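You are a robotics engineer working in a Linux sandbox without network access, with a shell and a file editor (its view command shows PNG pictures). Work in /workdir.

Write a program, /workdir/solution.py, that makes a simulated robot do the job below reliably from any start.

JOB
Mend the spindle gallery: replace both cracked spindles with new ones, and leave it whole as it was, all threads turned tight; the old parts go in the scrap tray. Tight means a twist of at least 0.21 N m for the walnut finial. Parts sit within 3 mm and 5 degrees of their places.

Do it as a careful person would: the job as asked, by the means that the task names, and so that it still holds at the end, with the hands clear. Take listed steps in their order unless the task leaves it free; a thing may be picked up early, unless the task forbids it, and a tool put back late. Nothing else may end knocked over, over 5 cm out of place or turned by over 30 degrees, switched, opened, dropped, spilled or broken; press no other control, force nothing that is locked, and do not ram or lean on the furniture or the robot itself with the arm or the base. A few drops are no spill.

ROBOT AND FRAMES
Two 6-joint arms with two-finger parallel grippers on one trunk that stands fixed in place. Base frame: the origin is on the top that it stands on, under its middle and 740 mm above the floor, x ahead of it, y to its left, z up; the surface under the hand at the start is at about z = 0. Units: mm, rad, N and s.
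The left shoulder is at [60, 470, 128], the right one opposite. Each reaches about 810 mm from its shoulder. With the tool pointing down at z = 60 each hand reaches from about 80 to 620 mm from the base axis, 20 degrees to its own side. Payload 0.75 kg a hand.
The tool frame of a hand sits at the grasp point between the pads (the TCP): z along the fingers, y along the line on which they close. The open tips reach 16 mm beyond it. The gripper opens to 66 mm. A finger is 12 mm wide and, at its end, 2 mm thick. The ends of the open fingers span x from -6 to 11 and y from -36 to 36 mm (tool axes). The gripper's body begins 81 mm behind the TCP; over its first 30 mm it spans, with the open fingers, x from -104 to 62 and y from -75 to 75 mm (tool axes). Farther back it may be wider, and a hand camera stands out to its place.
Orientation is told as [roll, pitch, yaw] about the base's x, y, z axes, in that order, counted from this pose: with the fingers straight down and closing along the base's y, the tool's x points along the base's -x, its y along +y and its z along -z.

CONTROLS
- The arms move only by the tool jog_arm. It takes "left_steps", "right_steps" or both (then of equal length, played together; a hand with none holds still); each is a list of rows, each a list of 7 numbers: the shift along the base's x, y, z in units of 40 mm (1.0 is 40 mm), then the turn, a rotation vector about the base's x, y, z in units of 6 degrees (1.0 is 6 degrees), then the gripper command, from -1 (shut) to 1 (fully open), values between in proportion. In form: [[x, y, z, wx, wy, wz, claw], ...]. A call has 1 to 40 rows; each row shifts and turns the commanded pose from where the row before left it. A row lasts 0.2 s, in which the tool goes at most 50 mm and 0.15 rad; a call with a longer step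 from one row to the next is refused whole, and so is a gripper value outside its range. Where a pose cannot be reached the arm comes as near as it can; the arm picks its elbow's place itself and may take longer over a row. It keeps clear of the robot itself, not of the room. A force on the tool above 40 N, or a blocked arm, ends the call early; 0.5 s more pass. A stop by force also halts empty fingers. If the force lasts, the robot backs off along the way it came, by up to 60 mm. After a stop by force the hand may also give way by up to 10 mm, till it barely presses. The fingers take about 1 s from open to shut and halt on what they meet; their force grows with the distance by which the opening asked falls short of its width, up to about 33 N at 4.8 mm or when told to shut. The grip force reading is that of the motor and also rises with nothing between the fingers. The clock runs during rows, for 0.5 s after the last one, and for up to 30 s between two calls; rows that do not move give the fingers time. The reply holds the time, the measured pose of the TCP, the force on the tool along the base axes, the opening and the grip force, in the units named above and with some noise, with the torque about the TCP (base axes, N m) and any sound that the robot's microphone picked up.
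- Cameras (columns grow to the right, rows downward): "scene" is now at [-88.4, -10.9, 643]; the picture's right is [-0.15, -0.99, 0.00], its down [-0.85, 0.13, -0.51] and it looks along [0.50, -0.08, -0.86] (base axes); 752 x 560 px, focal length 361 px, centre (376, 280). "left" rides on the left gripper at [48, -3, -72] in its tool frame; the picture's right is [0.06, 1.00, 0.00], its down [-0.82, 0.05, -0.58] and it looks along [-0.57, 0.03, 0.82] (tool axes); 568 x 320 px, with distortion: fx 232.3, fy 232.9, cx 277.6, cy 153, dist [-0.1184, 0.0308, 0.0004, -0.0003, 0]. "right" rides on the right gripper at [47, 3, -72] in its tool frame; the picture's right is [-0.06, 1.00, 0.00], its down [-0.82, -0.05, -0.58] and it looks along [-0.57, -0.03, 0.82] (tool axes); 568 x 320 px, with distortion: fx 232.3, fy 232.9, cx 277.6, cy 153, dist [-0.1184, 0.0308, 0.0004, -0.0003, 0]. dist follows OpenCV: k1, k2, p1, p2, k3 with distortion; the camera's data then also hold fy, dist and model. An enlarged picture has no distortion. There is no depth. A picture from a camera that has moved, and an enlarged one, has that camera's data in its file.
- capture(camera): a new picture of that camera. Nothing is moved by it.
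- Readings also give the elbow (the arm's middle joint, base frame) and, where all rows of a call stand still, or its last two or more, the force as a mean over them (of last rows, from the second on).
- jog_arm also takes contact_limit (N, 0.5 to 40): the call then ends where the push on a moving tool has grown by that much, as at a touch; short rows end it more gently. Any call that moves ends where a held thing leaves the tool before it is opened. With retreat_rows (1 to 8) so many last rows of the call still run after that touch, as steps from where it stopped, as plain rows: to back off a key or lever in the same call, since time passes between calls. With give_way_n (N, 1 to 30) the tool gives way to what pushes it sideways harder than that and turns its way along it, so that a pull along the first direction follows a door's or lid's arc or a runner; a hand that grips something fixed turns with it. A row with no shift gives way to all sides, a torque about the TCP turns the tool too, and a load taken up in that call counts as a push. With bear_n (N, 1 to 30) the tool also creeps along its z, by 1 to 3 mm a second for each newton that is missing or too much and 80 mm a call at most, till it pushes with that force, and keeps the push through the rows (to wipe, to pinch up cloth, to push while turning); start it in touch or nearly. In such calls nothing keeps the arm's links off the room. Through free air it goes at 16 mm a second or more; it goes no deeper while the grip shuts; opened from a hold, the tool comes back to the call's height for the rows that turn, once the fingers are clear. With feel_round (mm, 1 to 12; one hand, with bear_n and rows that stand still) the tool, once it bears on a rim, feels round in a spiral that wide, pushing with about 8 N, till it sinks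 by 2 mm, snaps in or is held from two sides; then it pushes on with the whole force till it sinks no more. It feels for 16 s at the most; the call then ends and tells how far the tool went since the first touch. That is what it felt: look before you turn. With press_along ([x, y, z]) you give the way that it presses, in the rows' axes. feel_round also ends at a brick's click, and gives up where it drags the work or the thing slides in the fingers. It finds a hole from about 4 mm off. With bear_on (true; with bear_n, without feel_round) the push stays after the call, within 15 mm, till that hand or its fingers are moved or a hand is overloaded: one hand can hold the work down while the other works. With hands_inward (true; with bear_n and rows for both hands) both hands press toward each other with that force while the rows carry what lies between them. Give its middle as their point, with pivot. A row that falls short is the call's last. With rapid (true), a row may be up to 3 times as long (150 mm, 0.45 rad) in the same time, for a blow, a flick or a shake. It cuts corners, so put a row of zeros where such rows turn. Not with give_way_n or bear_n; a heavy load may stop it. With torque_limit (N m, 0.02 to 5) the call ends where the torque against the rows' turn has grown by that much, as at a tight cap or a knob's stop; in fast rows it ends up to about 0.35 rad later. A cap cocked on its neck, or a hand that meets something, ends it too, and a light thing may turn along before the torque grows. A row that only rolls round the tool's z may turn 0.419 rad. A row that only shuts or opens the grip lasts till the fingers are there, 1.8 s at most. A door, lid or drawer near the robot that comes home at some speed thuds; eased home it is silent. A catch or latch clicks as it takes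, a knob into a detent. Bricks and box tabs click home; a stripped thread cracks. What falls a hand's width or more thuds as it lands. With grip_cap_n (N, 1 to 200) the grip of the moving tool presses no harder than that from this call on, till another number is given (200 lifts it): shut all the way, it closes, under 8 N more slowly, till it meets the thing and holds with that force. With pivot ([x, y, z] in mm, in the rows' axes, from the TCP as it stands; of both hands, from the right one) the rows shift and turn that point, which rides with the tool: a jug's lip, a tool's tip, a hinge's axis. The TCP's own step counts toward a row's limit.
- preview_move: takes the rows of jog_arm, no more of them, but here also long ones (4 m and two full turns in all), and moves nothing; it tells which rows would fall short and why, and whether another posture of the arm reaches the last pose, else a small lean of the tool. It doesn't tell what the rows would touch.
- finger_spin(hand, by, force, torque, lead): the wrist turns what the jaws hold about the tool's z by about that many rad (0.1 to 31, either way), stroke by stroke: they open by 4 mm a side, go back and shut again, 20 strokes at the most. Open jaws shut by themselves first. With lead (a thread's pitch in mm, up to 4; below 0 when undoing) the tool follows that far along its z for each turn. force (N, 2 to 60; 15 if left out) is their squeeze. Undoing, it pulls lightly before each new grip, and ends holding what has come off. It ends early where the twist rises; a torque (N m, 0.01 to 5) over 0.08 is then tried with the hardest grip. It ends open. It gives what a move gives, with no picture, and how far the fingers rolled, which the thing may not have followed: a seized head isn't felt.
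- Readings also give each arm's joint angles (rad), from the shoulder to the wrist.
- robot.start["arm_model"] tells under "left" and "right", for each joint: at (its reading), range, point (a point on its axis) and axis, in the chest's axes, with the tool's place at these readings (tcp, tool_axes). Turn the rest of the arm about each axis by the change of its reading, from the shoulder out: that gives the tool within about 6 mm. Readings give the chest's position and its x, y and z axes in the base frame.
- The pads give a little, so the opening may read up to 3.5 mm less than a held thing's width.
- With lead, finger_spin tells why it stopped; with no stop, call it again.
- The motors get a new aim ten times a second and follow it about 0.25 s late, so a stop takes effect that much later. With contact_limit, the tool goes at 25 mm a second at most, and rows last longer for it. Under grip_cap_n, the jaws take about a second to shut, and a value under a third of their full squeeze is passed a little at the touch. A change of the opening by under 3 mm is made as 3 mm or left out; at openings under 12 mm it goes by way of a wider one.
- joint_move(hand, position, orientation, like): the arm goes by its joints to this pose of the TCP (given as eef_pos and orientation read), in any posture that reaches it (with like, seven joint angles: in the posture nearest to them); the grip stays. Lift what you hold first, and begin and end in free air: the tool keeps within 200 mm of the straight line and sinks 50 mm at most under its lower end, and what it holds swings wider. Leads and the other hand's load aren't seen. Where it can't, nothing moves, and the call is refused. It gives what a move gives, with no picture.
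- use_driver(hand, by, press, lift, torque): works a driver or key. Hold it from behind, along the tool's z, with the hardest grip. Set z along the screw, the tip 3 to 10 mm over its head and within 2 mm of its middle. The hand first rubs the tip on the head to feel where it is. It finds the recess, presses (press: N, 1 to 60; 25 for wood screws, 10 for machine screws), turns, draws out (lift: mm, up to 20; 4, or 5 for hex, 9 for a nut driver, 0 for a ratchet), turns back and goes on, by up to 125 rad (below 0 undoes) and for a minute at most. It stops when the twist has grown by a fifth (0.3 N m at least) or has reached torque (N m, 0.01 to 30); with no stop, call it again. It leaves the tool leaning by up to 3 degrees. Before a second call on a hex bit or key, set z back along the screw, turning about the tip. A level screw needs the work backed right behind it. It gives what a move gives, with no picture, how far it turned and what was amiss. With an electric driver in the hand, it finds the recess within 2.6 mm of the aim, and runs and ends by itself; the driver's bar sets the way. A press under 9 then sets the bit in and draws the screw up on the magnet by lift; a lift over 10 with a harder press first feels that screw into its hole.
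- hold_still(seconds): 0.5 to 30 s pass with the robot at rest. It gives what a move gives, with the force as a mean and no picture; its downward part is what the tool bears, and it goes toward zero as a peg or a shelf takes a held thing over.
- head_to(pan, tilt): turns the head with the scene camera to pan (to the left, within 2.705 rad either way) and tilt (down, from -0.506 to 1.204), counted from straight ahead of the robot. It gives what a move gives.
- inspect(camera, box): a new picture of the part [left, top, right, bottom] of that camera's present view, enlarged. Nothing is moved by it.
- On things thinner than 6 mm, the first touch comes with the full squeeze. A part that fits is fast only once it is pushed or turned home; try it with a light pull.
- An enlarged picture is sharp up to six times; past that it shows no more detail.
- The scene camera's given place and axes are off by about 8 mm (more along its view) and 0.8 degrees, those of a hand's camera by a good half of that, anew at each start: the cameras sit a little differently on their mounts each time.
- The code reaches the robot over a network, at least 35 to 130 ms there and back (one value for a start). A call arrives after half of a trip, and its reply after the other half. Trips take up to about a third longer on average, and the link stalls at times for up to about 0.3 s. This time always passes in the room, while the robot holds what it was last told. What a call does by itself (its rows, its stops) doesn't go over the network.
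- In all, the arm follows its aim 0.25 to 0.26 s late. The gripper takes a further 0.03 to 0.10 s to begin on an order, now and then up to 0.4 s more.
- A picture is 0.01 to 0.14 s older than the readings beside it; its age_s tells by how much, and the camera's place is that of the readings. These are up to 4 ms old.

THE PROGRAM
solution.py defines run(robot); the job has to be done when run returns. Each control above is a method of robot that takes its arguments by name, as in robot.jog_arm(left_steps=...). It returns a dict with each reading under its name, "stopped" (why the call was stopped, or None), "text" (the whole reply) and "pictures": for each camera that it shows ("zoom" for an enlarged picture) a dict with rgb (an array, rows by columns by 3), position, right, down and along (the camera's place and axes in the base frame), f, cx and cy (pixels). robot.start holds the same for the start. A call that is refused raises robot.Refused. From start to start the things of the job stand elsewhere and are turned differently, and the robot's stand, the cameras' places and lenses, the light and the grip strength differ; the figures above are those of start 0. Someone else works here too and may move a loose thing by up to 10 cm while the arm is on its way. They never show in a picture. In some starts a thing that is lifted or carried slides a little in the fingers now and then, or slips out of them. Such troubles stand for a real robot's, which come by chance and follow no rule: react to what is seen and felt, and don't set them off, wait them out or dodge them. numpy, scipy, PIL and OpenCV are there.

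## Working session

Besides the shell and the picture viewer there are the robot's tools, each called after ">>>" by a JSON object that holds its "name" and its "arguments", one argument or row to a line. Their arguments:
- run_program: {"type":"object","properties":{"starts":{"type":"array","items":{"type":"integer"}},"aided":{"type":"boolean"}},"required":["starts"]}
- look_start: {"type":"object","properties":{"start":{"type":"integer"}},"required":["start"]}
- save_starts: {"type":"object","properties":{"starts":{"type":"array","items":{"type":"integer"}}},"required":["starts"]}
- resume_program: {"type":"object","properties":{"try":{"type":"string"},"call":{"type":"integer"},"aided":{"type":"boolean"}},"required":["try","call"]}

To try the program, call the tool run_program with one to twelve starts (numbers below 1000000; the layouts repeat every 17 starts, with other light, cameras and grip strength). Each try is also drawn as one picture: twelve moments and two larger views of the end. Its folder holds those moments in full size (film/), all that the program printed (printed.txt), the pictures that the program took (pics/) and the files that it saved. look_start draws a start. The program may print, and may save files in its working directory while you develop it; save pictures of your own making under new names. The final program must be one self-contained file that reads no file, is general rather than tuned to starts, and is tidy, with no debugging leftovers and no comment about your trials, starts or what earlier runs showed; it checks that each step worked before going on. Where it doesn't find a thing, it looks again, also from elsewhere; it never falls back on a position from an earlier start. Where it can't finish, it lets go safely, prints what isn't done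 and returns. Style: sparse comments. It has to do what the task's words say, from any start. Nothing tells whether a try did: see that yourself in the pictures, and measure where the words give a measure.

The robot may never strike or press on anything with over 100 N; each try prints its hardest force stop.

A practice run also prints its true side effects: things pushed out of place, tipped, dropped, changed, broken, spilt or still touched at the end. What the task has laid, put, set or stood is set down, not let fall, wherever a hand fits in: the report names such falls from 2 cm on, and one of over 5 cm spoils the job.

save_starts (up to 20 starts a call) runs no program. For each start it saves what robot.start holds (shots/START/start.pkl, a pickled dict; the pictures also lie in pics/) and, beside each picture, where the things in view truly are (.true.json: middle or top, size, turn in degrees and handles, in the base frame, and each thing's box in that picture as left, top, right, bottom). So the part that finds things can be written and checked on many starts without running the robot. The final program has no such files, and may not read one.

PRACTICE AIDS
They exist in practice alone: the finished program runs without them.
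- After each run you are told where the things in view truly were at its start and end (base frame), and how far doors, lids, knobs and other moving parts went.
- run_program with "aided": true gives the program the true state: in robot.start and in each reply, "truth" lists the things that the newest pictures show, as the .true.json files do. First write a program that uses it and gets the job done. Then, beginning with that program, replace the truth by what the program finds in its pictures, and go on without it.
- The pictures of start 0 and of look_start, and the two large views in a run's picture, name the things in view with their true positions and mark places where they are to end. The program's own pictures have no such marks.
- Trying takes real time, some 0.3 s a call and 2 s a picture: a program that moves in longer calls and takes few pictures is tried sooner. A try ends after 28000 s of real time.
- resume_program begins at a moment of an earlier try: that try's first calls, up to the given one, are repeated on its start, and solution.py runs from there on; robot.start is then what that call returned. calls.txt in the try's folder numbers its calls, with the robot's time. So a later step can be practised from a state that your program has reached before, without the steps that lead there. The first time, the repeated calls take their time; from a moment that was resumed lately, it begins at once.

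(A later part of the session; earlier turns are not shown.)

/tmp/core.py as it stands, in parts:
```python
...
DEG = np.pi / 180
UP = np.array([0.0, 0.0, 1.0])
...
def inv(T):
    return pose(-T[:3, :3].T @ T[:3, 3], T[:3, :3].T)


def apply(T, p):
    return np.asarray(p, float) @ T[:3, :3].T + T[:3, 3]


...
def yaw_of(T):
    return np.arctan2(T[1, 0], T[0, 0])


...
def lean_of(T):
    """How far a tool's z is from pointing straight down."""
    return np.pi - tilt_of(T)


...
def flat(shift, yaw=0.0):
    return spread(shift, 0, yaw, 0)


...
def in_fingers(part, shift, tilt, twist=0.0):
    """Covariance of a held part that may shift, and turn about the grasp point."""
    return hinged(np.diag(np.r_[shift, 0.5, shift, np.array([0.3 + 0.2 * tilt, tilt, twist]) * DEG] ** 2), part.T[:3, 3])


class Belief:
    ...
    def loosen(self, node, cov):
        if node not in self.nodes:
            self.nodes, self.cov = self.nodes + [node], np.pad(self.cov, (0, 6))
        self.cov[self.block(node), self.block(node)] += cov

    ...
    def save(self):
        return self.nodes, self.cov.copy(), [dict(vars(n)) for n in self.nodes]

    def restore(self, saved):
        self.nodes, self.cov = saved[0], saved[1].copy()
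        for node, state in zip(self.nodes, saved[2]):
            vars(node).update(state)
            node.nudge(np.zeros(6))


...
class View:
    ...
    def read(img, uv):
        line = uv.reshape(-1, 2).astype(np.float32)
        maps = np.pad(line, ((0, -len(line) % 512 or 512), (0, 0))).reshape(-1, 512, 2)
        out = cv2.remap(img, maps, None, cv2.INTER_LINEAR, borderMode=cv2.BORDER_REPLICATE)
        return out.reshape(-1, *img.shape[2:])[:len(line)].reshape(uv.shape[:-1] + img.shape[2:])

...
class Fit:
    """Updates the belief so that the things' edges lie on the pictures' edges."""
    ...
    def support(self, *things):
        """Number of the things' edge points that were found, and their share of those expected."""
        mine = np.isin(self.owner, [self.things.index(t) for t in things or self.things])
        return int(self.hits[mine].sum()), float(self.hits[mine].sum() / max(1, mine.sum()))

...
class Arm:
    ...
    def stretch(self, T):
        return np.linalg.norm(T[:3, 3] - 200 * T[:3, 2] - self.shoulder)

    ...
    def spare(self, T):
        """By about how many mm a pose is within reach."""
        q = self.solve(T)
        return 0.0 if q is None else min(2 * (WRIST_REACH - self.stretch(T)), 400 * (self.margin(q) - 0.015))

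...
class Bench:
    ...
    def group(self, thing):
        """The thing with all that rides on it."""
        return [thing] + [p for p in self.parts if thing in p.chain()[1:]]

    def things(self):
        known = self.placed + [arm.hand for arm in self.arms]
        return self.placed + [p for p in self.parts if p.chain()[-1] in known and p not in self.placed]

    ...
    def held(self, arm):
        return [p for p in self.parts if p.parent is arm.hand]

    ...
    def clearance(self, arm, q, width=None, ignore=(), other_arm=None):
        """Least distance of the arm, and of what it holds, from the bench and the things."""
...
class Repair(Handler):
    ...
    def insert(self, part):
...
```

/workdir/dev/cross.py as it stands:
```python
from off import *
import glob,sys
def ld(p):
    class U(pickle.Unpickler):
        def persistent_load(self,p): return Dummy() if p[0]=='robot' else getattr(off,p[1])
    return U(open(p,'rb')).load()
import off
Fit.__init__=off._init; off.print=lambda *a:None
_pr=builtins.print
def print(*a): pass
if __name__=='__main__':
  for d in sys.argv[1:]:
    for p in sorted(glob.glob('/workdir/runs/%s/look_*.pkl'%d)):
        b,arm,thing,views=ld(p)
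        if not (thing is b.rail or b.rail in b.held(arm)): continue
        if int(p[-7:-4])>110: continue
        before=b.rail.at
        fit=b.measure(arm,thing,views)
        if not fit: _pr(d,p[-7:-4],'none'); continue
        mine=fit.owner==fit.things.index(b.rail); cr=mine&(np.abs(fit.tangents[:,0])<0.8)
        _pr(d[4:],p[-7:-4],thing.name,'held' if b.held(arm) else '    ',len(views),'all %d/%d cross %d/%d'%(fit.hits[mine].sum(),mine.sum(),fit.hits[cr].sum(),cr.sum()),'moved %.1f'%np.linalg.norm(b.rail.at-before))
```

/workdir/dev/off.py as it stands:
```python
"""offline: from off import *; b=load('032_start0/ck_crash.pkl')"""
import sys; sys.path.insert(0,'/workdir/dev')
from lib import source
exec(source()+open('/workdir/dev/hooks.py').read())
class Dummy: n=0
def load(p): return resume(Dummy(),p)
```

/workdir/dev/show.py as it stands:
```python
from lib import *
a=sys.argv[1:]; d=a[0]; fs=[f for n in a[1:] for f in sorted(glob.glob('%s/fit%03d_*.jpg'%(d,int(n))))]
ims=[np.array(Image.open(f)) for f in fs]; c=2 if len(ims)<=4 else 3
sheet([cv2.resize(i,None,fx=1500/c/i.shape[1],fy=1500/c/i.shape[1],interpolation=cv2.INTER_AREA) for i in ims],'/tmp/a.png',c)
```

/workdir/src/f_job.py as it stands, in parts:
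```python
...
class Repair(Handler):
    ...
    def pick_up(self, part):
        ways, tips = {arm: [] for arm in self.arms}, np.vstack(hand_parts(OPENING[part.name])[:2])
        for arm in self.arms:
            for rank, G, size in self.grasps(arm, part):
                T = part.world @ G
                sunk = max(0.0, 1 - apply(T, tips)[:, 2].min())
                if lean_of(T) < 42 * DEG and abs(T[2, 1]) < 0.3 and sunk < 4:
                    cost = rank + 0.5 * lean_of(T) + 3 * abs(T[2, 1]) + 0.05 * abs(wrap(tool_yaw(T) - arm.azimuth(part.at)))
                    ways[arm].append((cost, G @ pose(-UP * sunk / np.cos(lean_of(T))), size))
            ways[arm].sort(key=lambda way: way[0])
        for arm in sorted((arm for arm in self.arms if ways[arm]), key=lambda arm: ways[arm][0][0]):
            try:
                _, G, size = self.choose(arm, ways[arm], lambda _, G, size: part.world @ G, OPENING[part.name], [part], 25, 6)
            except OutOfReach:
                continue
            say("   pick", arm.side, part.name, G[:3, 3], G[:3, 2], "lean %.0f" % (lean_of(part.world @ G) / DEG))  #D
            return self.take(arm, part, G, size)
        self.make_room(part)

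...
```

View /tmp/a.png

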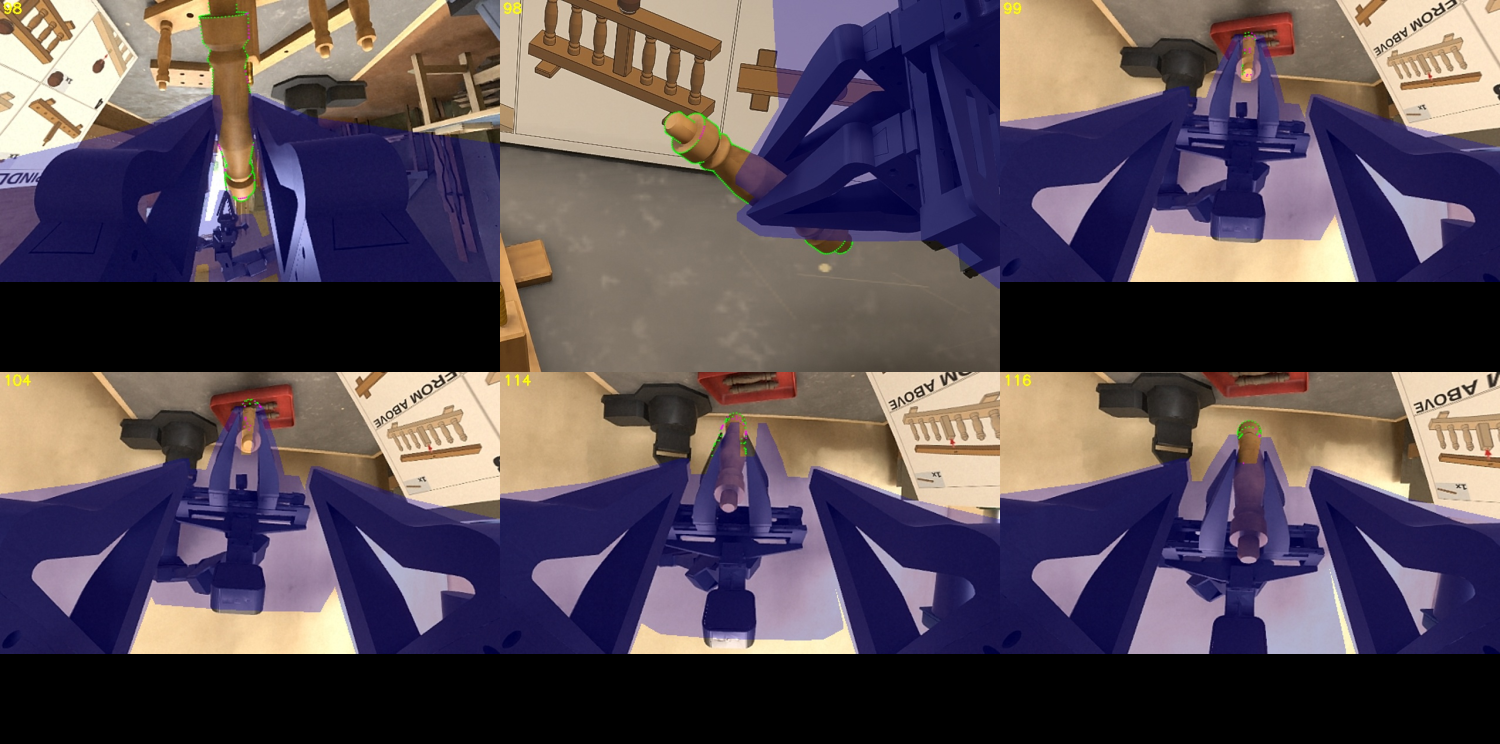

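```bash
cd /workdir; awk '/STEP insert 289/{f=1} /STEP take_rail 500/{f=0} f' runs/067_start4044/log.txt | grep -v "CHECKPOINT\|  fit" | cut -c1-200 | head -70; awk '/STEP start_thread/{f=1} /STEP check_res/{f=0} f' runs/067_start4038/log.txt | grep -v "CHECKPOINT\|agree" | cut -c1-220 | head -70
```

```text
STEP insert 289
   agree 0 gall 39/0.95 spin 63/0.66
   agree 0 gall 765/0.84 spin 146/0.37
   agree 4 gall 747/0.82 spin 313/0.86
   agree 0 gall 777/0.83 spin 304/0.82
   agree 0 gall 793/0.84 spin 306/0.82
   agree 0 gall 715/0.77 spin 268/0.73
   agree 0 gall 737/0.80 spin 292/0.78
   lower spindle 10.0 0 [ 2.22 -2.49 17.06] [ 3.83 -2.97 12.72] tilt 1.0
   agree 0 gall 733/0.79 spin 267/0.72
   agree 0 gall 698/0.76 spin 262/0.69
   agree 0 gall 718/0.78 spin 248/0.67
   agree 0 gall 682/0.75 spin 278/0.76
   lower spindle 10.0 1 [-0.34 -0.67 15.86] [ 0.18 -1.77 10.55] tilt 1.3
   agree 0 gall 678/0.73 spin 268/0.72
   agree 0 gall 727/0.80 spin 247/0.67
   agree 0 gall 721/0.78 spin 269/0.73
   agree 0 gall 711/0.78 spin 289/0.79
   lower spindle 10.0 2 [ 0.41 -0.9  16.83] [ 0.83 -2.   10.23] tilt 1.0
   agree 0 gall 677/0.74 spin 275/0.75
   agree 0 gall 717/0.79 spin 271/0.73
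   agree 0 gall 730/0.79 spin 259/0.70
   agree 0 gall 669/0.74 spin 263/0.72
   lower spindle 10.0 3 [-0.03 -0.24 17.63] [-0.37 -0.3   8.3 ] tilt 1.1
   agree 0 gall 673/0.74 spin 263/0.71
   agree 0 gall 703/0.77 spin 247/0.66
   agree 0 gall 703/0.76 spin 252/0.68
   agree 0 gall 699/0.77 spin 280/0.77
   lower spindle 10.0 4 [ 0.61  1.69 17.38] [ 1.15  1.27 12.47] tilt 1.4
   agree 0 gall 734/0.81 spin 276/0.75
   agree 0 gall 700/0.77 spin 285/0.76
   agree 0 gall 716/0.78 spin 285/0.76
   agree 0 gall 670/0.75 spin 272/0.76
   lower spindle 10.0 5 [-1.42  2.   16.4 ] [-0.5   0.06  6.09] tilt 1.1
   agree 0 gall 761/0.86 spin 308/0.84
   home spindle [ 0.34 -0.02  3.24] 1.5982057775112686
   agree 0 gall 667/0.75 spin 279/0.76
   home spindle [-0.17 -0.48  0.31] 0.07898257626499515
STEP start_thread 414
  fit 100 ['right'] finial 53/1.00 gallery 31/0.76 handrai 136/0.96 spindle 0/0.00 z 1.9
   held finial 0.9 [ 0.76 -0.82 22.53]
  fit 101 ['right'] finial 52/0.95 gallery 97/0.73 handrai 244/0.88 spindle 127/0.73 z 0.8
 #425 jog_arm {'torque_limit': 0.2} [326.1 -45.6 173.7] F[-2.3 -8.3  2.1] M[-0.18  0.14  0.01] w31.0 g33 t866 | None | []
  fit 102 ['right'] finial 50/0.94 gallery 56/0.70 handrai 77/0.82 spindle 26/0.60 z 2.0
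   lower finial 10.0 0 [-0.01 -0.45 12.26] [ 3.65 -3.03  8.72] tilt 1.5
 #428 jog_arm {'torque_limit': 0.14} [326.8 -45.1 174.6] F[-2.8 -5.6 -3.4] M[ 0.1  -0.15 -0.05] w31.0 g33 t877 | None | []
  fit 103 ['right'] finial 50/0.94 gallery 105/0.78 handrai 244/0.88 spindle 127/0.75 z 1.0
  fit 104 ['right'] finial 51/0.94 gallery 105/0.78 handrai 238/0.87 spindle 133/0.76 z 0.7
  fit 105 ['right'] finial 51/0.94 gallery 105/0.80 handrai 237/0.86 spindle 126/0.77 z 0.6
 #453 jog_arm {'torque_limit': 0.2} [323.6 -42.7 173. ] F[ 0.8 -3.4  8.9] M[-0.19  0.18  0.01] w31.0 g33 t925 | None | []
  fit 106 ['right'] finial 51/0.98 gallery 67/0.88 handrai 78/0.84 spindle 24/0.63 z 0.5
   lower finial 10.0 1 [-2.4   1.23 12.28] [ 1.64 -0.65  8.65] tilt 1.7
 #456 jog_arm {'torque_limit': 0.14} [323.7 -42.1 174.1] F[4.2 8.  2.6] M[-0.15  0.18 -0.03] w31.0 g33 t936 | None | []
  fit 107 ['right'] finial 49/0.94 gallery 109/0.85 handrai 240/0.87 spindle 113/0.75 z 0.7
  fit 108 ['right'] finial 48/0.92 gallery 108/0.81 handrai 241/0.88 spindle 124/0.79 z 0.6
  fit 109 ['right'] finial 49/0.94 gallery 110/0.82 handrai 240/0.88 spindle 109/0.72 z 0.5
 #481 jog_arm {'torque_limit': 0.2} [325.1 -44.7 170.9] F[-1.5 -7.1 12.1] M[-0.27  0.07  0.03] w31.0 g33 t985 | None | []
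  fit 110 ['right'] finial 19/0.36 gallery 51/0.67 handrai 79/0.83 spindle 19/0.50 z 1.1
  fit 111 ['right'] finial 50/0.96 gallery 57/0.74 handrai 76/0.82 spindle 14/0.37 z 0.9
  fit 112 ['right'] finial 50/0.96 gallery 58/0.75 handrai 76/0.82 spindle 14/0.37 z 0.9
  fit 113 ['right'] finial 50/0.96 gallery 64/0.83 handrai 77/0.82 spindle 15/0.39 z 0.9
  fit 114 ['right'] finial 50/0.96 gallery 58/0.75 handrai 76/0.82 spindle 14/0.37 z 0.9
  fit 115 ['right'] finial 50/0.96 gallery 58/0.75 handrai 76/0.82 spindle 14/0.37 z 0.9
   lower finial 10.0 2 [-3.57  3.43 13.16] [ 4.14 -4.11  9.19] tilt 4.0
 #484 jog_arm {'torque_limit': 0.14} [326.2 -45.2 171.5] F[-0.7 -1.8 -2.1] M[ 0.13 -0.02 -0.04] w31.0 g33 t997 | None | []
  fit 116 ['right'] finial 50/0.96 gallery 122/0.92 handrai 242/0.90 spindle 102/0.74 z 0.8
  fit 117 ['right'] finial 50/0.94 gallery 123/0.92 handrai 241/0.90 spindle 112/0.82 z 0.8
 #499 jog_arm {'torque_limit': 0.2} [319.7 -41.6 160.7] F[-0.1 -3.6  7.5] M[-0.14  0.63  0.07] w28.3 g33 t1030 | None | []
  fit 118 ['right'] finial 26/0.53 gallery 57/0.89 handrai 64/0.69 spindle 8/0.73 z 1.8
   lower finial 10.0 3 [-5.79  4.88 11.57] [-0.23  0.12 -0.26] tilt 4.0
STEP screw_down 500
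  fit 119 ['right'] finial 12/0.12 gallery 42/0.30 handrai 34/0.13 spindle 26/0.21 z 2.6
  fit 120 ['right'] finial 97/0.96 gallery 100/0.98 handrai 263/0.92 spindle 0/0.00 z 4.0
   miss [-13.67  -6.56 -11.32] [-0.34  0.91  0.77]
  fit 121 ['right'] finial 87/0.94 gallery 101/0.77 handrai 236/0.88 spindle 138/0.76 z 0.8
   miss [-0.8   0.57  0.9 ] [-0.59  0.37  1.09]
 #515 jog_arm {'torque_limit': 0.13} [333.7 -34.4 172.7] F[-6.3 -9.7 -0.1] M[ 0.21 -0.24  0.05] w31.9 g33 t1061 | None | []
   stroke 5.26 [330.07 -28.32   0.  ] -43.1 [ 0.21 -0.24  0.05] 2.84
  fit 122 ['right'] finial 83/0.91 gallery 97/0.73 handrai 243/0.91 spindle 137/0.73 z 0.8
   miss [ 0.86 -0.67  1.85] [ 0.25  0.03 -0.55]
 #523 jog_arm {'torque_limit': 0.13} [333.6 -33.  169.3] F[ -7.7 -14.5  -0.1] M[ 0.28 -0.16  0.05] w31.7 g32 t1081 | None | []
   stroke 4.22 [330.   -27.93   0.  ] -43.2 [ 0.28 -0.16  0.05] 2.84
  fit 123 ['right'] finial 83/0.90 gallery 96/0.71 handrai 233/0.89 spindle 148/0.74 z 1.0
   miss [0.63 0.81 0.77] [ 0.34  0.01 -1.25]
 #531 jog_arm {'torque_limit': 0.13} [334.4 -33.2 167.9] F[-3.6 -4.9  2.3] M[ 0.2  -0.19  0.05] w31.4 g33 t1099 | None | []
   stroke 3.20 [330.63 -27.43   0.  ] -43.1 [ 0.2  -0.19  0.05] 2.84
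  fit 124 ['right'] finial 85/0.92 gallery 95/0.70 handrai 230/0.88 spindle 162/0.81 z 0.9
   miss [ 0.93  0.47 -0.06] [-0.37  0.26 -0.97]
 #540 jog_arm {'torque_limit': 0.13} [334.5 -33.6 166.9] F[-2.3 -4.4  1.2] M[0.11 0.02 0.06] w31.0 g33 t1120 | None | []
   stroke 2.16 [331.23 -26.91   0.  ] -42.9 [0.11 0.02 0.06] 2.84
  fit 125 ['right'] finial 86/0.91 gallery 102/0.74 handrai 225/0.88 spindle 158/0.76 z 1.0
   miss [ 0.73  0.19 -1.47] [ 0.73  0.19 -1.47]
 #547 jog_arm {'torque_limit': 0.13} [335.3 -33.5 165.6] F[0.9 1.  6.1] M[-0.19  0.12  0.03] w31.0 g33 t1137 | None | []
   stroke 1.13 [331.33 -27.12   0.  ] -43.4 [-0.19  0.12  0.03] 2.84
  fit 126 ['right'] finial 87/0.93 gallery 102/0.74 handrai 226/0.88 spindle 157/0.75 z 1.0
   miss [ 0.65  0.31 -1.09] [ 0.65  0.31 -1.09]
 #554 jog_arm {'torque_limit': 0.13} [336.  -33.2 165. ] F[-10.6 -16.   -0.6] M[ 0.47 -0.09  0.12] w31.2 g33 t1156 | None | []
   stroke 0.47 [332.21 -26.88   0.  ] -43.4 [ 0.47 -0.09  0.12] 0.85
  fit 127 ['right'] finial 82/0.88 gallery 101/0.73 handrai 227/0.90 spindle 154/0.75 z 1.1
   miss [0.72 1.01 0.21] [-0.27  0.5   1.21]
 #562 jog_arm {'torque_limit': 0.13} [337.2 -31.5 166.8] F[ -8.6 -13.8   0.3] M[ 0.25 -0.2   0.05] w31.4 g33 t1177 | None | []
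   stroke -0.20 [332.89 -26.08   0.  ] -43.7 [ 0.25 -0.2   0.05] 0.85
  fit 128 ['right'] finial 81/0.88 gallery 101/0.74 handrai 227/0.89 spindle 158/0.78 z 1.5
   miss [0.56 1.02 1.79] [-0.13  0.12 -1.34]
 #573 jog_arm {'torque_limit': 0.13} [336.9 -31.1 164. ] F[ 5.8 12.5  8.6] M[-0.23  0.04 -0.22] w31.0 g33 t1200 | stopped in row 23 (right hand): the torque grew by the amount asked; the commanded pose is now the measure
   stroke -0.60 [333.45 -24.72   0.  ] -44.0 [-0.23  0.04 -0.22] -0.64
  fit 129 ['right'] finial 93/1.00 gallery 84/0.72 handrai 183/0.91 spindle 156/0.80 z 0.9
   miss [-1.48 -2.06 -1.68] [-0.71 -0.17 -0.6 ]
```

```bash
cd /workdir; python3 dev/show.py runs/067_start4038 101 102 105 106 115 118; sed -n '421,432p' runs/067_start4038/calls.txt | cut -c1-200
```

```text
421 854.1 s jog_arm
422 854.2 s capture
423 857.4 s jog_arm
424 859.2 s jog_arm
425 866.0 s jog_arm
426 866.0 s capture
427 868.1 s jog_arm
428 876.7 s jog_arm
429 878.7 s jog_arm
430 880.9 s jog_arm
431 882.7 s jog_arm
432 884.7 s jog_arm
```

View /tmp/a.png

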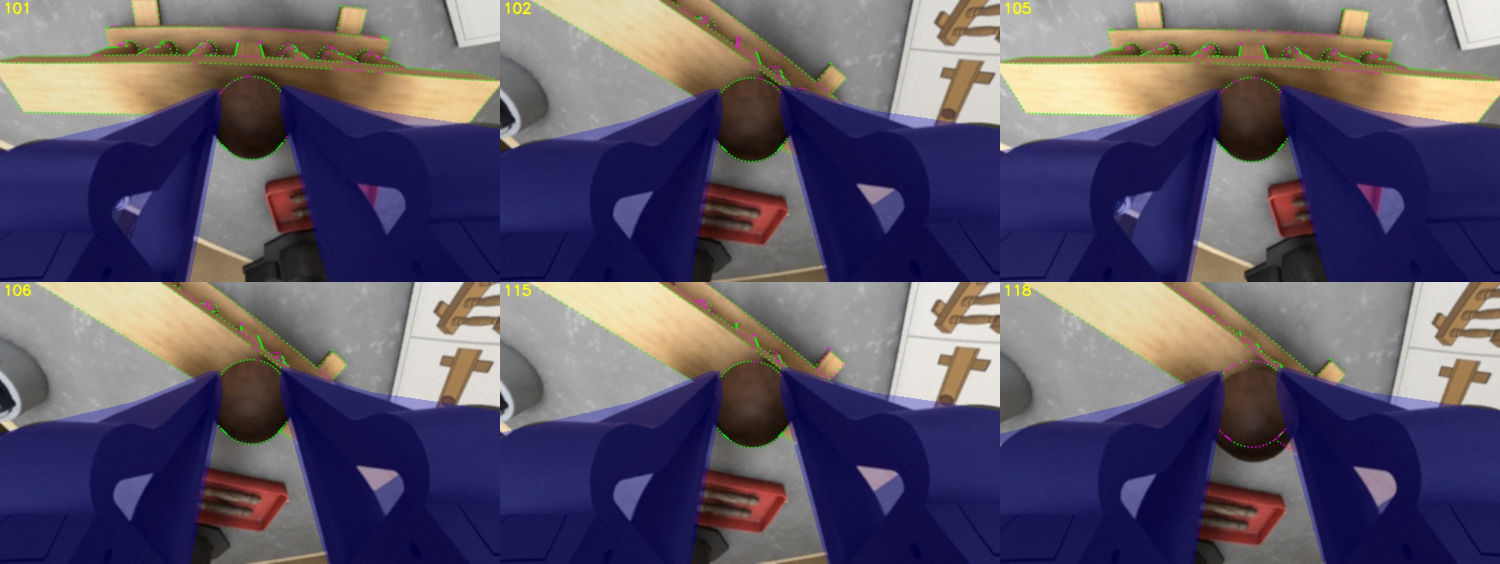

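```bash
cd /workdir/dev; cat > /tmp/t7.py <<'E'
import sys; sys.path.insert(0,'/workdir/dev')
from cross import *
from cross import _pr
import off
ims=[]
for n in (101,102,103,105,106,109,110,117,118):
 for mode in range(4):
  b,arm,thing,views=ld('/workdir/runs/067_start4038/look_%03d.pkl'%n)
  part=b.held(arm)[0]; things=b.group(b.base)+[part]
  if mode==0: _pr(n,'prior',part.at-b.base.at-UP*144,'base',b.base.at,'%.1f'%(yaw_of(b.base.T)/DEG),'read',arm.read[:3,3])
  b.belief.loosen(b.base,flat(.3,.1))
  if mode in(1,3): b.belief.loosen(b.base,flat(4,2))
  if mode in(2,3): b.belief.loosen(arm.hand,np.eye(6)*0.015**2); b.belief.loosen(part,in_fingers(part,3,3,1))
  start=b.belief.save(); best=None
  for k in range(4):
    fit=Fit(b.belief,views,things,[t for t in b.things() if t is not b.stand])
    if best is None or fit.support()[0]>best[0].support()[0]: best=fit,b.belief.save()
    b.belief.restore(start)
  fit=best[0]; b.belief.restore(best[1])
  _pr('  ',mode,'%d/%.2f'%fit.support(),'gal %d/%.2f'%fit.support(b.base),'sp %d/%.2f'%fit.support(part),'z %.1f'%fit.surprise,'err',arm.error/DEG,'off',part.at-b.base.at-UP*144,'base',b.base.at,'%.1f'%(yaw_of(b.base.T)/DEG),'tool',inv(part.T)[:3,3],'%.1f'%(lean_of(inv(part.T))/DEG))
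E
python3 /tmp/t7.py
```

```text
101 prior [ 0.06 -0.11 12.06] base [318.46 -38.73   0.  ] -49.2 read [323.4 -43.9 178. ]
   0 522/0.82 gal 98/0.74 sp 49/0.89 z 0.8 err [ 0.51  0.07 -0.23  0.56 -0.68 -3.46] off [-0.03 -0.45 12.26] base [318.73 -38.24   0.  ] -49.2 tool [ 0.65 -0.67 22.41] 1.6
   1 525/0.83 gal 100/0.76 sp 49/0.89 z 0.8 err [ 0.51  0.09 -0.27  0.57 -0.69 -3.44] off [ 0.   -0.5  12.24] base [318.71 -38.04   0.  ] -49.2 tool [ 0.66 -0.67 22.41] 1.6
   2 524/0.83 gal 100/0.76 sp 50/0.93 z 0.8 err [ 0.45 -0.07 -0.    0.62 -0.82 -3.49] off [ 0.2  -0.63 12.69] base [318.62 -38.47   0.  ] -49.2 tool [ 0.35 -0.32 21.96] 2.6
   3 522/0.82 gal 99/0.75 sp 49/0.91 z 0.6 err [ 0.47  0.1  -0.28  0.63 -0.74 -3.45] off [ 0.17 -0.69 12.63] base [318.88 -37.74   0.  ] -49.2 tool [ 0.38 -0.34 22.02] 2.6
102 prior [ 3.97 -2.36  7.98] base [318.7  -38.27   0.  ] -49.2 read [326.1 -45.6 173.7]
   0 210/0.78 gal 55/0.69 sp 50/0.94 z 2.0 err [ 0.5   0.06 -0.2   0.56 -0.63 -3.62] off [ 3.63 -3.05  8.69] base [318.73 -38.2    0.  ] -49.2 tool [ 0.84 -1.   21.54] 1.6
   1 214/0.79 gal 56/0.70 sp 50/0.94 z 1.8 err [ 0.5   0.09 -0.23  0.57 -0.64 -3.47] off [ 3.84 -3.37  8.62] base [318.57 -37.72   0.  ] -49.3 tool [ 0.84 -1.   21.53] 1.6
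   2 226/0.80 gal 60/0.74 sp 50/0.96 z 0.7 err [ 0.29  0.04 -0.13  0.81 -0.59 -3.7 ] off [ 4.36 -3.65  9.22] base [318.69 -38.26   0.  ] -49.2 tool [ 0.54 -0.67 20.86] 2.2
   3 227/0.81 gal 67/0.84 sp 50/0.96 z 0.7 err [ 0.3   0.08 -0.17  0.86 -0.61 -3.49] off [ 4.53 -3.92  9.09] base [318.4  -37.61   0.  ] -49.4 tool [ 0.53 -0.64 20.83] 2.3
103 prior [-1.47  2.4  12.42] base [318.73 -38.21   0.  ] -49.2 read [322.2 -40.8 177.4]
   0 520/0.82 gal 104/0.77 sp 47/0.89 z 1.0 err [ 0.43  0.02 -0.17  0.58 -0.63 -3.61] off [-1.05  1.72 12.82] base [318.76 -37.93   0.  ] -49.2 tool [ 0.8  -0.92 21.38] 1.8
   1 523/0.82 gal 104/0.75 sp 47/0.89 z 0.8 err [ 0.47  0.05 -0.2   0.63 -0.7  -3.59] off [-0.92  1.5  12.73] base [318.3  -37.06   0.  ] -49.1 tool [ 0.8  -0.93 21.38] 1.8
   2 521/0.82 gal 104/0.76 sp 48/0.92 z 0.8 err [ 0.27 -0.17  0.17  0.77 -0.87 -3.71] off [-0.53  1.27 13.36] base [318.76 -38.11   0.  ] -49.2 tool [ 0.48 -0.54 20.75] 2.8
   3 525/0.83 gal 106/0.77 sp 48/0.92 z 0.6 err [ 0.32  0.03 -0.16  0.76 -0.79 -3.61] off [-0.54  1.24 13.32] base [318.9  -37.02   0.  ] -49.2 tool [ 0.48 -0.56 20.76] 2.8
105 prior [-2.16  1.2  12.18] base [318.76 -37.75   0.  ] -49.2 read [320.8 -41.1 176.7]
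   0 521/0.84 gal 103/0.78 sp 51/0.94 z 0.6 err [ 0.4   0.01 -0.14  0.65 -0.69 -3.61] off [-2.39  1.22 12.27] base [318.83 -37.68   0.  ] -49.2 tool [ 0.67 -0.78 21.15] 2.4
   1 520/0.83 gal 103/0.78 sp 51/0.94 z 0.5 err [ 0.39  0.01 -0.15  0.64 -0.7  -3.63] off [-2.42  1.23 12.26] base [319.03 -37.71   0.  ] -49.2 tool [ 0.67 -0.78 21.15] 2.4
   2 519/0.84 gal 103/0.78 sp 50/0.96 z 0.4 err [ 0.37 -0.07  0.01  0.69 -0.8  -3.62] off [-2.08  1.26 12.75] base [318.77 -37.73   0.  ] -49.2 tool [ 0.39 -0.46 20.63] 2.8
   3 521/0.84 gal 103/0.78 sp 50/0.96 z 0.4 err [ 0.37  0.01 -0.14  0.69 -0.75 -3.62] off [-2.07  1.24 12.74] base [318.92 -37.38   0.  ] -49.2 tool [ 0.39 -0.47 20.64] 2.8
106 prior [ 1.65 -0.71  8.61] base [318.83 -37.68   0.  ] -49.2 read [323.6 -42.7 173. ]
   0 220/0.85 gal 65/0.86 sp 51/0.98 z 0.5 err [ 0.4   0.02 -0.13  0.65 -0.69 -3.55] off [ 1.66 -0.63  8.67] base [318.8  -37.72   0.  ] -49.2 tool [ 0.6  -0.71 20.9 ] 2.5
   1 217/0.84 gal 62/0.82 sp 51/0.98 z 0.5 err [ 0.4   0.02 -0.13  0.65 -0.68 -3.61] off [ 1.62 -0.59  8.7 ] base [318.82 -37.8    0.  ] -49.1 tool [ 0.6  -0.71 20.9 ] 2.5
   2 220/0.85 gal 66/0.87 sp 52/0.98 z 0.6 err [ 0.28  0.01 -0.11  0.82 -0.69 -3.55] off [ 1.95 -1.02  9.29] base [318.82 -37.68   0.  ] -49.2 tool [ 0.29 -0.37 20.31] 4.0
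   3 222/0.86 gal 68/0.89 sp 52/0.98 z 0.6 err [ 0.3   0.02 -0.12  0.83 -0.7  -3.59] off [ 1.98 -1.04  9.26] base [318.69 -37.48   0.  ] -49.2 tool [ 0.29 -0.38 20.33] 3.9
109 prior [-3.48  3.39 13.15] base [318.8  -37.54   0.  ] -49.2 read [319.  -38.9 177.1]
   0 509/0.83 gal 108/0.81 sp 50/0.96 z 0.5 err [ 0.34  0.   -0.12  0.74 -0.73 -3.61] off [-3.58  3.44 13.14] base [318.81 -37.52   0.  ] -49.2 tool [ 0.47 -0.52 20.66] 3.3
   1 510/0.83 gal 108/0.81 sp 50/0.96 z 0.4 err [ 0.33 -0.   -0.11  0.73 -0.73 -3.62] off [-3.62  3.49 13.14] base [318.92 -37.62   0.  ] -49.2 tool [ 0.47 -0.52 20.66] 3.3
   2 519/0.85 gal 110/0.82 sp 52/0.98 z 0.5 err [ 0.24 -0.05 -0.03  0.87 -0.79 -3.66] off [-3.22  3.14 13.63] base [318.81 -37.52   0.  ] -49.2 tool [ 0.25 -0.21 20.18] 4.2
   3 519/0.85 gal 109/0.81 sp 53/0.98 z 0.5 err [ 0.26 -0.   -0.11  0.87 -0.77 -3.62] off [-3.22  3.13 13.64] base [318.75 -37.21   0.  ] -49.2 tool [ 0.24 -0.21 20.17] 4.2
110 prior [ 3.72 -2.91  6.96] base [318.81 -37.51   0.  ] -49.2 read [325.1 -44.7 170.9]
   0 173/0.66 gal 53/0.70 sp 20/0.38 z 1.1 err [ 0.33  0.02 -0.1   0.75 -0.72 -3.65] off [ 3.68 -3.48  6.81] base [318.79 -37.54   0.  ] -49.2 tool [ 0.88 -0.77 20.54] 3.4
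   1 173/0.66 gal 61/0.79 sp 20/0.38 z 1.1 err [ 0.33  0.02 -0.1   0.74 -0.71 -3.62] off [ 4.41 -4.37  6.84] base [318.1  -36.72   0.  ] -49.2 tool [ 0.88 -0.77 20.54] 3.4
   2 203/0.77 gal 58/0.75 sp 52/0.96 z 0.9 err [ 0.18  0.01 -0.08  0.8  -0.65 -3.79] off [ 4.47 -4.19  9.04] base [318.8  -37.51   0.  ] -49.2 tool [ 0.54 -0.36 18.29] 4.6
   3 208/0.79 gal 63/0.82 sp 52/0.96 z 1.0 err [ 0.15  0.02 -0.06  0.97 -0.75 -3.62] off [ 4.5  -4.31  8.88] base [318.59 -36.89   0.  ] -49.3 tool [ 0.55 -0.36 18.29] 4.6
117 prior [-5.58  5.13 11.53] base [318.56 -37.22   0.  ] -49.3 read [316.5 -37.2 172.4]
   0 518/0.88 gal 120/0.90 sp 51/0.96 z 0.8 err [ 0.35 -0.02 -0.12  0.72 -0.71 -3.64] off [-5.82  4.89 11.56] base [318.71 -37.18   0.  ] -49.2 tool [ 0.37 -0.12 17.87] 6.5
   1 519/0.88 gal 119/0.89 sp 51/0.96 z 0.3 err [ 0.35 -0.01 -0.15  0.72 -0.72 -3.63] off [-5.8   4.84 11.57] base [318.75 -36.99   0.  ] -49.2 tool [ 0.37 -0.12 17.87] 6.5
   2 521/0.88 gal 120/0.90 sp 52/0.96 z 0.3 err [ 0.41 -0.04 -0.09  0.65 -0.72 -3.57] off [-5.97  5.   11.64] base [318.58 -37.23   0.  ] -49.3 tool [ 0.35 -0.07 17.81] 6.7
   3 521/0.88 gal 119/0.89 sp 52/0.96 z 0.2 err [ 0.4  -0.02 -0.13  0.64 -0.71 -3.62] off [-5.99  5.01 11.63] base [318.77 -37.22   0.  ] -49.2 tool [ 0.35 -0.07 17.82] 6.7
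118 prior [-1.25 -0.26 -0.11] base [318.68 -37.15   0.  ] -49.2 read [319.7 -41.6 160.7]
   0 165/0.76 gal 60/0.94 sp 28/0.58 z 1.8 err [ 0.3   0.05 -0.23  0.7  -0.73 -3.52] off [-0.27  0.13 -0.27] base [318.44 -37.26   0.  ] -49.4 tool [ 0.28 -0.04 17.98] 6.5
   1 159/0.74 gal 53/0.82 sp 28/0.57 z 0.9 err [ 0.34  0.   -0.11  0.75 -0.67 -3.66] off [ 0.57 -0.27 -0.51] base [316.77 -37.21   0.  ] -49.6 tool [ 0.27 -0.02 17.95] 6.5
   2 178/0.84 gal 53/0.82 sp 45/0.96 z 2.6 err [-0.02  0.25 -0.5   1.01 -0.46 -4.39] off [ 0.55 -1.86  6.41] base [318.62 -37.18   0.  ] -49.3 tool [ 1.49 -1.05 10.93] 5.8
   3 178/0.84 gal 53/0.82 sp 46/0.98 z 2.5 err [ 0.13  0.04 -0.18  0.9  -0.47 -3.75] off [ 0.46 -1.62  6.49] base [317.24 -37.99   0.  ] -49.8 tool [ 1.48 -1.03 10.91] 5.8
```

```bash
cd /workdir; grep -H "lower finial" runs/058*/log.txt runs/06[3-7]*/log.txt | sed 's/runs\///; s/\/log.txt://; s/lower finial 10.0//' | awk '{print}' | cut -c1-110 | column -c 220 | head -50; grep -H "lower \(spindle\|handrail\)" runs/058*/log.txt runs/06[3-7]*/log.txt | sed 's/runs\///; s/\/log.txt://' | awk '$5>0' | cut -c1-120
```

```text
058_start3018   lower spindle 10.0 1 [ 1.    0.11 11.11] [-0.02  0.23  3.59] tilt 0.3
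058_start3019   lower spindle 10.0 1 [-0.34  0.85 13.26] [0.16 0.31 4.54] tilt 0.8
058_start3023   lower spindle 10.0 1 [ 0.16  0.83 12.38] [-0.45  0.26  5.23] tilt 0.2
058_start3024   lower spindle 10.0 1 [ 1.34  0.29 12.38] [ 2.68 -0.94  9.87] tilt 0.7
058_start3024   lower spindle 10.0 2 [-0.4   0.91 12.18] [ 1.87  0.7  10.04] tilt 0.6
058_start3024   lower spindle 10.0 3 [-1.56  0.41 13.3 ] [-0.24  0.07  5.44] tilt 0.3
058_start3026   lower spindle 10.0 1 [-0.37  2.44 12.8 ] [-0.03  0.31  3.22] tilt 1.4
063_start3034   lower handrail 28.0 1 [-0.76  0.17 28.51] [-0.11 -0.6  18.38] tilt 0.6
063_start3037   lower spindle 10.0 1 [ 1.06 -1.66 13.8 ] [ 1.65 -2.18 11.53] tilt 0.3
063_start3037   lower spindle 10.0 2 [-0.93  0.98 13.05] [-0.23 -0.24  3.03] tilt 0.2
063_start3037   lower spindle 10.0 1 [-0.94  0.84 12.61] [-0.31  0.12  4.8 ] tilt 0.4
064_start4001   lower spindle 10.0 1 [ 1.62 -0.2  12.01] [ 2.13 -1.45  9.72] tilt 0.4
064_start4001   lower spindle 10.0 2 [-0.19  1.48 12.84] [ 0.19 -0.11  6.  ] tilt 0.2
064_start4001   lower handrail 10.0 1 [ 1.14 -0.11 11.62] [ 0.9  -0.21  1.77] tilt 0.2
064_start4004   lower spindle 10.0 1 [-1.42  2.13 12.86] [0.27 0.55 6.75] tilt 1.1
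064_start4005   lower spindle 10.0 1 [ 0.13  0.94 13.42] [0.31 0.12 5.52] tilt 0.3
064_start4007   lower spindle 10.0 1 [-0.65  0.91 12.09] [0.41 0.01 4.18] tilt 0.4
064_start4011   lower spindle 10.0 1 [ 0.21  1.49 12.6 ] [ 0.2  -0.08  4.33] tilt 0.9
064_start4011   lower spindle 10.0 1 [-0.06  1.3  13.34] [0.02 0.29 4.33] tilt 0.7
066_start4026   lower handrail 10.0 1 [ 1.2   0.52 13.  ] [ 0.73 -0.48  5.8 ] tilt 0.2
066_start4028   lower spindle 10.0 1 [-0.56  1.58 12.37] [-0.25  0.05  5.52] tilt 0.6
066_start4032   lower spindle 10.0 1 [-0.22  1.19 12.51] [-0.    0.23  4.95] tilt 0.5
066_start4034   lower spindle 10.0 1 [-0.76  1.07 12.13] [-0.32  0.03  5.71] tilt 0.4
066_start4035   lower spindle 10.0 1 [ 0.33  0.59 12.3 ] [0.58 0.31 8.03] tilt 0.2
067_start4032   lower spindle 10.0 1 [-0.4   1.21 13.3 ] [-0.27  0.09  5.9 ] tilt 0.4
067_start4037   lower spindle 10.0 1 [-0.8  0.4 12.3] [-0.15  0.17  5.26] tilt 0.5
067_start4043   lower spindle 10.0 1 [-0.4   1.66 11.9 ] [-0.28 -0.16  4.67] tilt 0.7
067_start4044   lower spindle 10.0 1 [-0.34 -0.67 15.86] [ 0.18 -1.77 10.55] tilt 1.3
067_start4044   lower spindle 10.0 2 [ 0.41 -0.9  16.83] [ 0.83 -2.   10.23] tilt 1.0
067_start4044   lower spindle 10.0 3 [-0.03 -0.24 17.63] [-0.37 -0.3   8.3 ] tilt 1.1
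067_start4044   lower spindle 10.0 4 [ 0.61  1.69 17.38] [ 1.15  1.27 12.47] tilt 1.4
067_start4044   lower spindle 10.0 5 [-1.42  2.   16.4 ] [-0.5   0.06  6.09] tilt 1.1
067_start4044   lower handrail 28.0 1 [-0.87  0.84 31.22] [ 0.1  -0.45 23.74] tilt 0.3
067_start4045   lower spindle 10.0 1 [-0.11  1.97 11.92] [-0.03  0.29  4.68] tilt 0.4bash: column: command not found
```

```bash
cd /workdir/dev; cat > /tmp/t8.py <<'E'
import sys; sys.path.insert(0,'/workdir/dev')
from cross import *
from cross import _pr
import off,re
log=open('/workdir/runs/067_start4044/log.txt').read()
seg=log[log.index('STEP insert 289'):log.index('STEP take_rail 500')]
ns=[int(x) for x in re.findall(r'  fit (\d+) ',seg)]
for n in ns[:16]:
  try: b,arm,thing,views=ld('/workdir/runs/067_start4044/look_%03d.pkl'%n)
  except FileNotFoundError: continue
  part=b.held(arm)[0]
  _pr(n,'part',apply(inv(b.base.world),part.at),'hand',arm.hand.at,'cmd-read',arm.command[:3,3]-arm.read[:3,3],'q',arm.q,'stretch %.0f %.0f'%(arm.stretch(arm.hand.T),arm.stretch(arm.command)),'spare %.0f'%arm.spare(arm.hand.T),'lean %.0f'%(lean_of(arm.hand.T)/DEG),'clear %.1f'%b.clearance(arm,arm.q,None,[part]),'F',arm.force,'bias',arm.bias*1e3,inv(part.T)[:3,3])
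E
python3 /tmp/t8.py
```

```text
81 part [ 43.55  -1.59 160.75] hand [388.05  42.45 264.58] cmd-read [-6.45  6.7  20.28] q [ 0.93  0.53  0.71 -0.06  1.65  0.17] stretch 586 583 spare 17 lean 16 clear 60.0 F [ 7.1 -9.4  6.1] bias [  1.59 -30.    30.     3.47  -5.66   3.38] [  1.09  -1.98 104.16]
82 part [43.25 -0.79 70.45] hand [394.36  35.46 174.09] cmd-read [-3.91  4.42 17.8 ] q [ 0.93  0.59  0.9  -0.05  1.5   0.18] stretch 568 564 spare 52 lean 10 clear 29.6 F [ 3.9 -4.7  2.3] bias [  0.69 -30.    30.     2.71 -16.15   1.6 ] [  0.54  -1.23 103.63]
84 part [46.6   1.22 36.31] hand [397.96  32.28 137.23] cmd-read [-3.57  2.7  20.54] q [ 0.91  0.67  0.87 -0.02  1.52  0.15] stretch 572 568 spare 45 lean 6 clear 14.6 F [-3.9  4.1 -2.9] bias [  1.05 -30.    30.     2.09 -19.53   7.63] [  0.89  -2.99 100.89]
85 part [47.7   2.49 38.21] hand [398.98  32.17 139.02] cmd-read [-3.49  3.35 18.2 ] q [ 0.91  0.67  0.87 -0.03  1.51  0.16] stretch 571 568 spare 45 lean 6 clear 15.3 F [-0.4  1.3 -2.2] bias [  0.25 -29.92  30.     1.45 -18.51   4.79] [  0.9   -3.04 100.77]
86 part [45.26  1.64 36.86] hand [398.06  33.41 137.61] cmd-read [-2.86  2.58 19.91] q [ 0.91  0.67  0.87 -0.02  1.52  0.16] stretch 571 568 spare 45 lean 6 clear 15.4 F [-3.4  3.3 -3.6] bias [  0.25 -30.    30.     1.32 -18.53   2.99] [  0.9   -3.07 100.72]
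87 part [46.37  2.25 32.57] hand [398.34  32.98 133.34] cmd-read [-2.91  2.73 15.74] q [ 0.91  0.66  0.9  -0.03  1.49  0.17] stretch 569 564 spare 50 lean 6 clear 13.9 F [-9.1 10.4 -5.6] bias [  0.25 -30.    30.     1.32 -18.53   2.99] [  0.9   -3.06 100.73]
88 part [44.17 -0.05 37.51] hand [395.37  34.08 138.34] cmd-read [-3.44  3.94 19.03] q [ 0.92  0.65  0.9  -0.03  1.5   0.17] stretch 568 564 spare 51 lean 6 clear 17.2 F [-0.4  0.5 -1.3] bias [ -0.14 -30.    30.     1.67 -15.41   3.39] [  0.5   -3.08 100.79]
89 part [42.86 -0.86 37.57] hand [394.68  34.94 138.51] cmd-read [-2.58  3.01 19.06] q [ 0.92  0.65  0.9  -0.02  1.5   0.17] stretch 568 564 spare 52 lean 6 clear 19.1 F [ 0.4 -0.5  0.5] bias [ -0.14 -29.81  30.     1.87 -17.01   2.15] [  0.5   -3.03 100.91]
90 part [42.57 -0.68 35.72] hand [394.61  34.85 136.64] cmd-read [-2.84  2.74 20.76] q [ 0.92  0.65  0.91 -0.03  1.5   0.16] stretch 568 564 spare 52 lean 6 clear 18.3 F [-2.3  1.7 -2. ] bias [  0.76 -30.    30.     2.07 -17.69   1.9 ] [  0.48  -3.03 100.9 ]
91 part [43.87 -0.54 30.58] hand [394.54  34.72 131.55] cmd-read [-2.34  2.52 17.45] q [ 0.92  0.64  0.94 -0.03  1.46  0.16] stretch 564 561 spare 60 lean 6 clear 16.6 F [-6.9  9.5 -5. ] bias [  0.76 -30.    30.     2.07 -17.69   1.9 ] [  0.49  -3.   100.93]
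92 part [43.5   0.76 37.85] hand [395.8   35.19 138.8 ] cmd-read [-3.95  3.26 18.52] q [ 0.92  0.65  0.91 -0.02  1.5   0.16] stretch 568 563 spare 53 lean 6 clear 19.2 F [ 3.  -3.   1.1] bias [  1.68 -30.    30.     0.47 -18.81   2.37] [  0.33  -3.2  100.9 ]
93 part [41.78 -0.66 36.14] hand [394.33  35.84 137.16] cmd-read [-2.85  2.68 20.5 ] q [ 0.92  0.65  0.92 -0.03  1.5   0.16] stretch 567 563 spare 54 lean 6 clear 17.7 F [ 0.8 -1.4 -0.1] bias [  0.51 -30.    30.     2.01 -15.56   2.37] [  0.37  -3.12 100.99]
94 part [43.05  0.1  36.9 ] hand [394.98  35.23 137.97] cmd-read [-3.3   3.22 18.99] q [ 0.92  0.65  0.91 -0.03  1.49  0.16] stretch 567 563 spare 54 lean 6 clear 18.3 F [-4.9  6.1 -3.6] bias [  0.34 -28.69  30.     2.94 -16.23   2.37] [  0.36  -3.08 101.03]
95 part [44.09  0.47 30.34] hand [395.47  34.6  131.47] cmd-read [-3.79  3.85 16.87] q [ 0.92  0.65  0.93 -0.03  1.47  0.16] stretch 565 560 spare 58 lean 6 clear 16.8 F [ 2.5 -3.4  1.3] bias [  0.34 -28.69  30.     2.94 -16.23   2.37] [  0.36  -3.04 101.09]
96 part [41.69 -1.33 36.12] hand [393.63  36.   137.24] cmd-read [-2.59  3.32 20.23] q [ 0.92  0.64  0.92 -0.03  1.49  0.16] stretch 566 562 spare 56 lean 6 clear 17.2 F [-4.8  5.7 -4.7] bias [  0.39 -30.    30.     2.87 -18.55   1.53] [  0.51  -2.99 101.09]
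```

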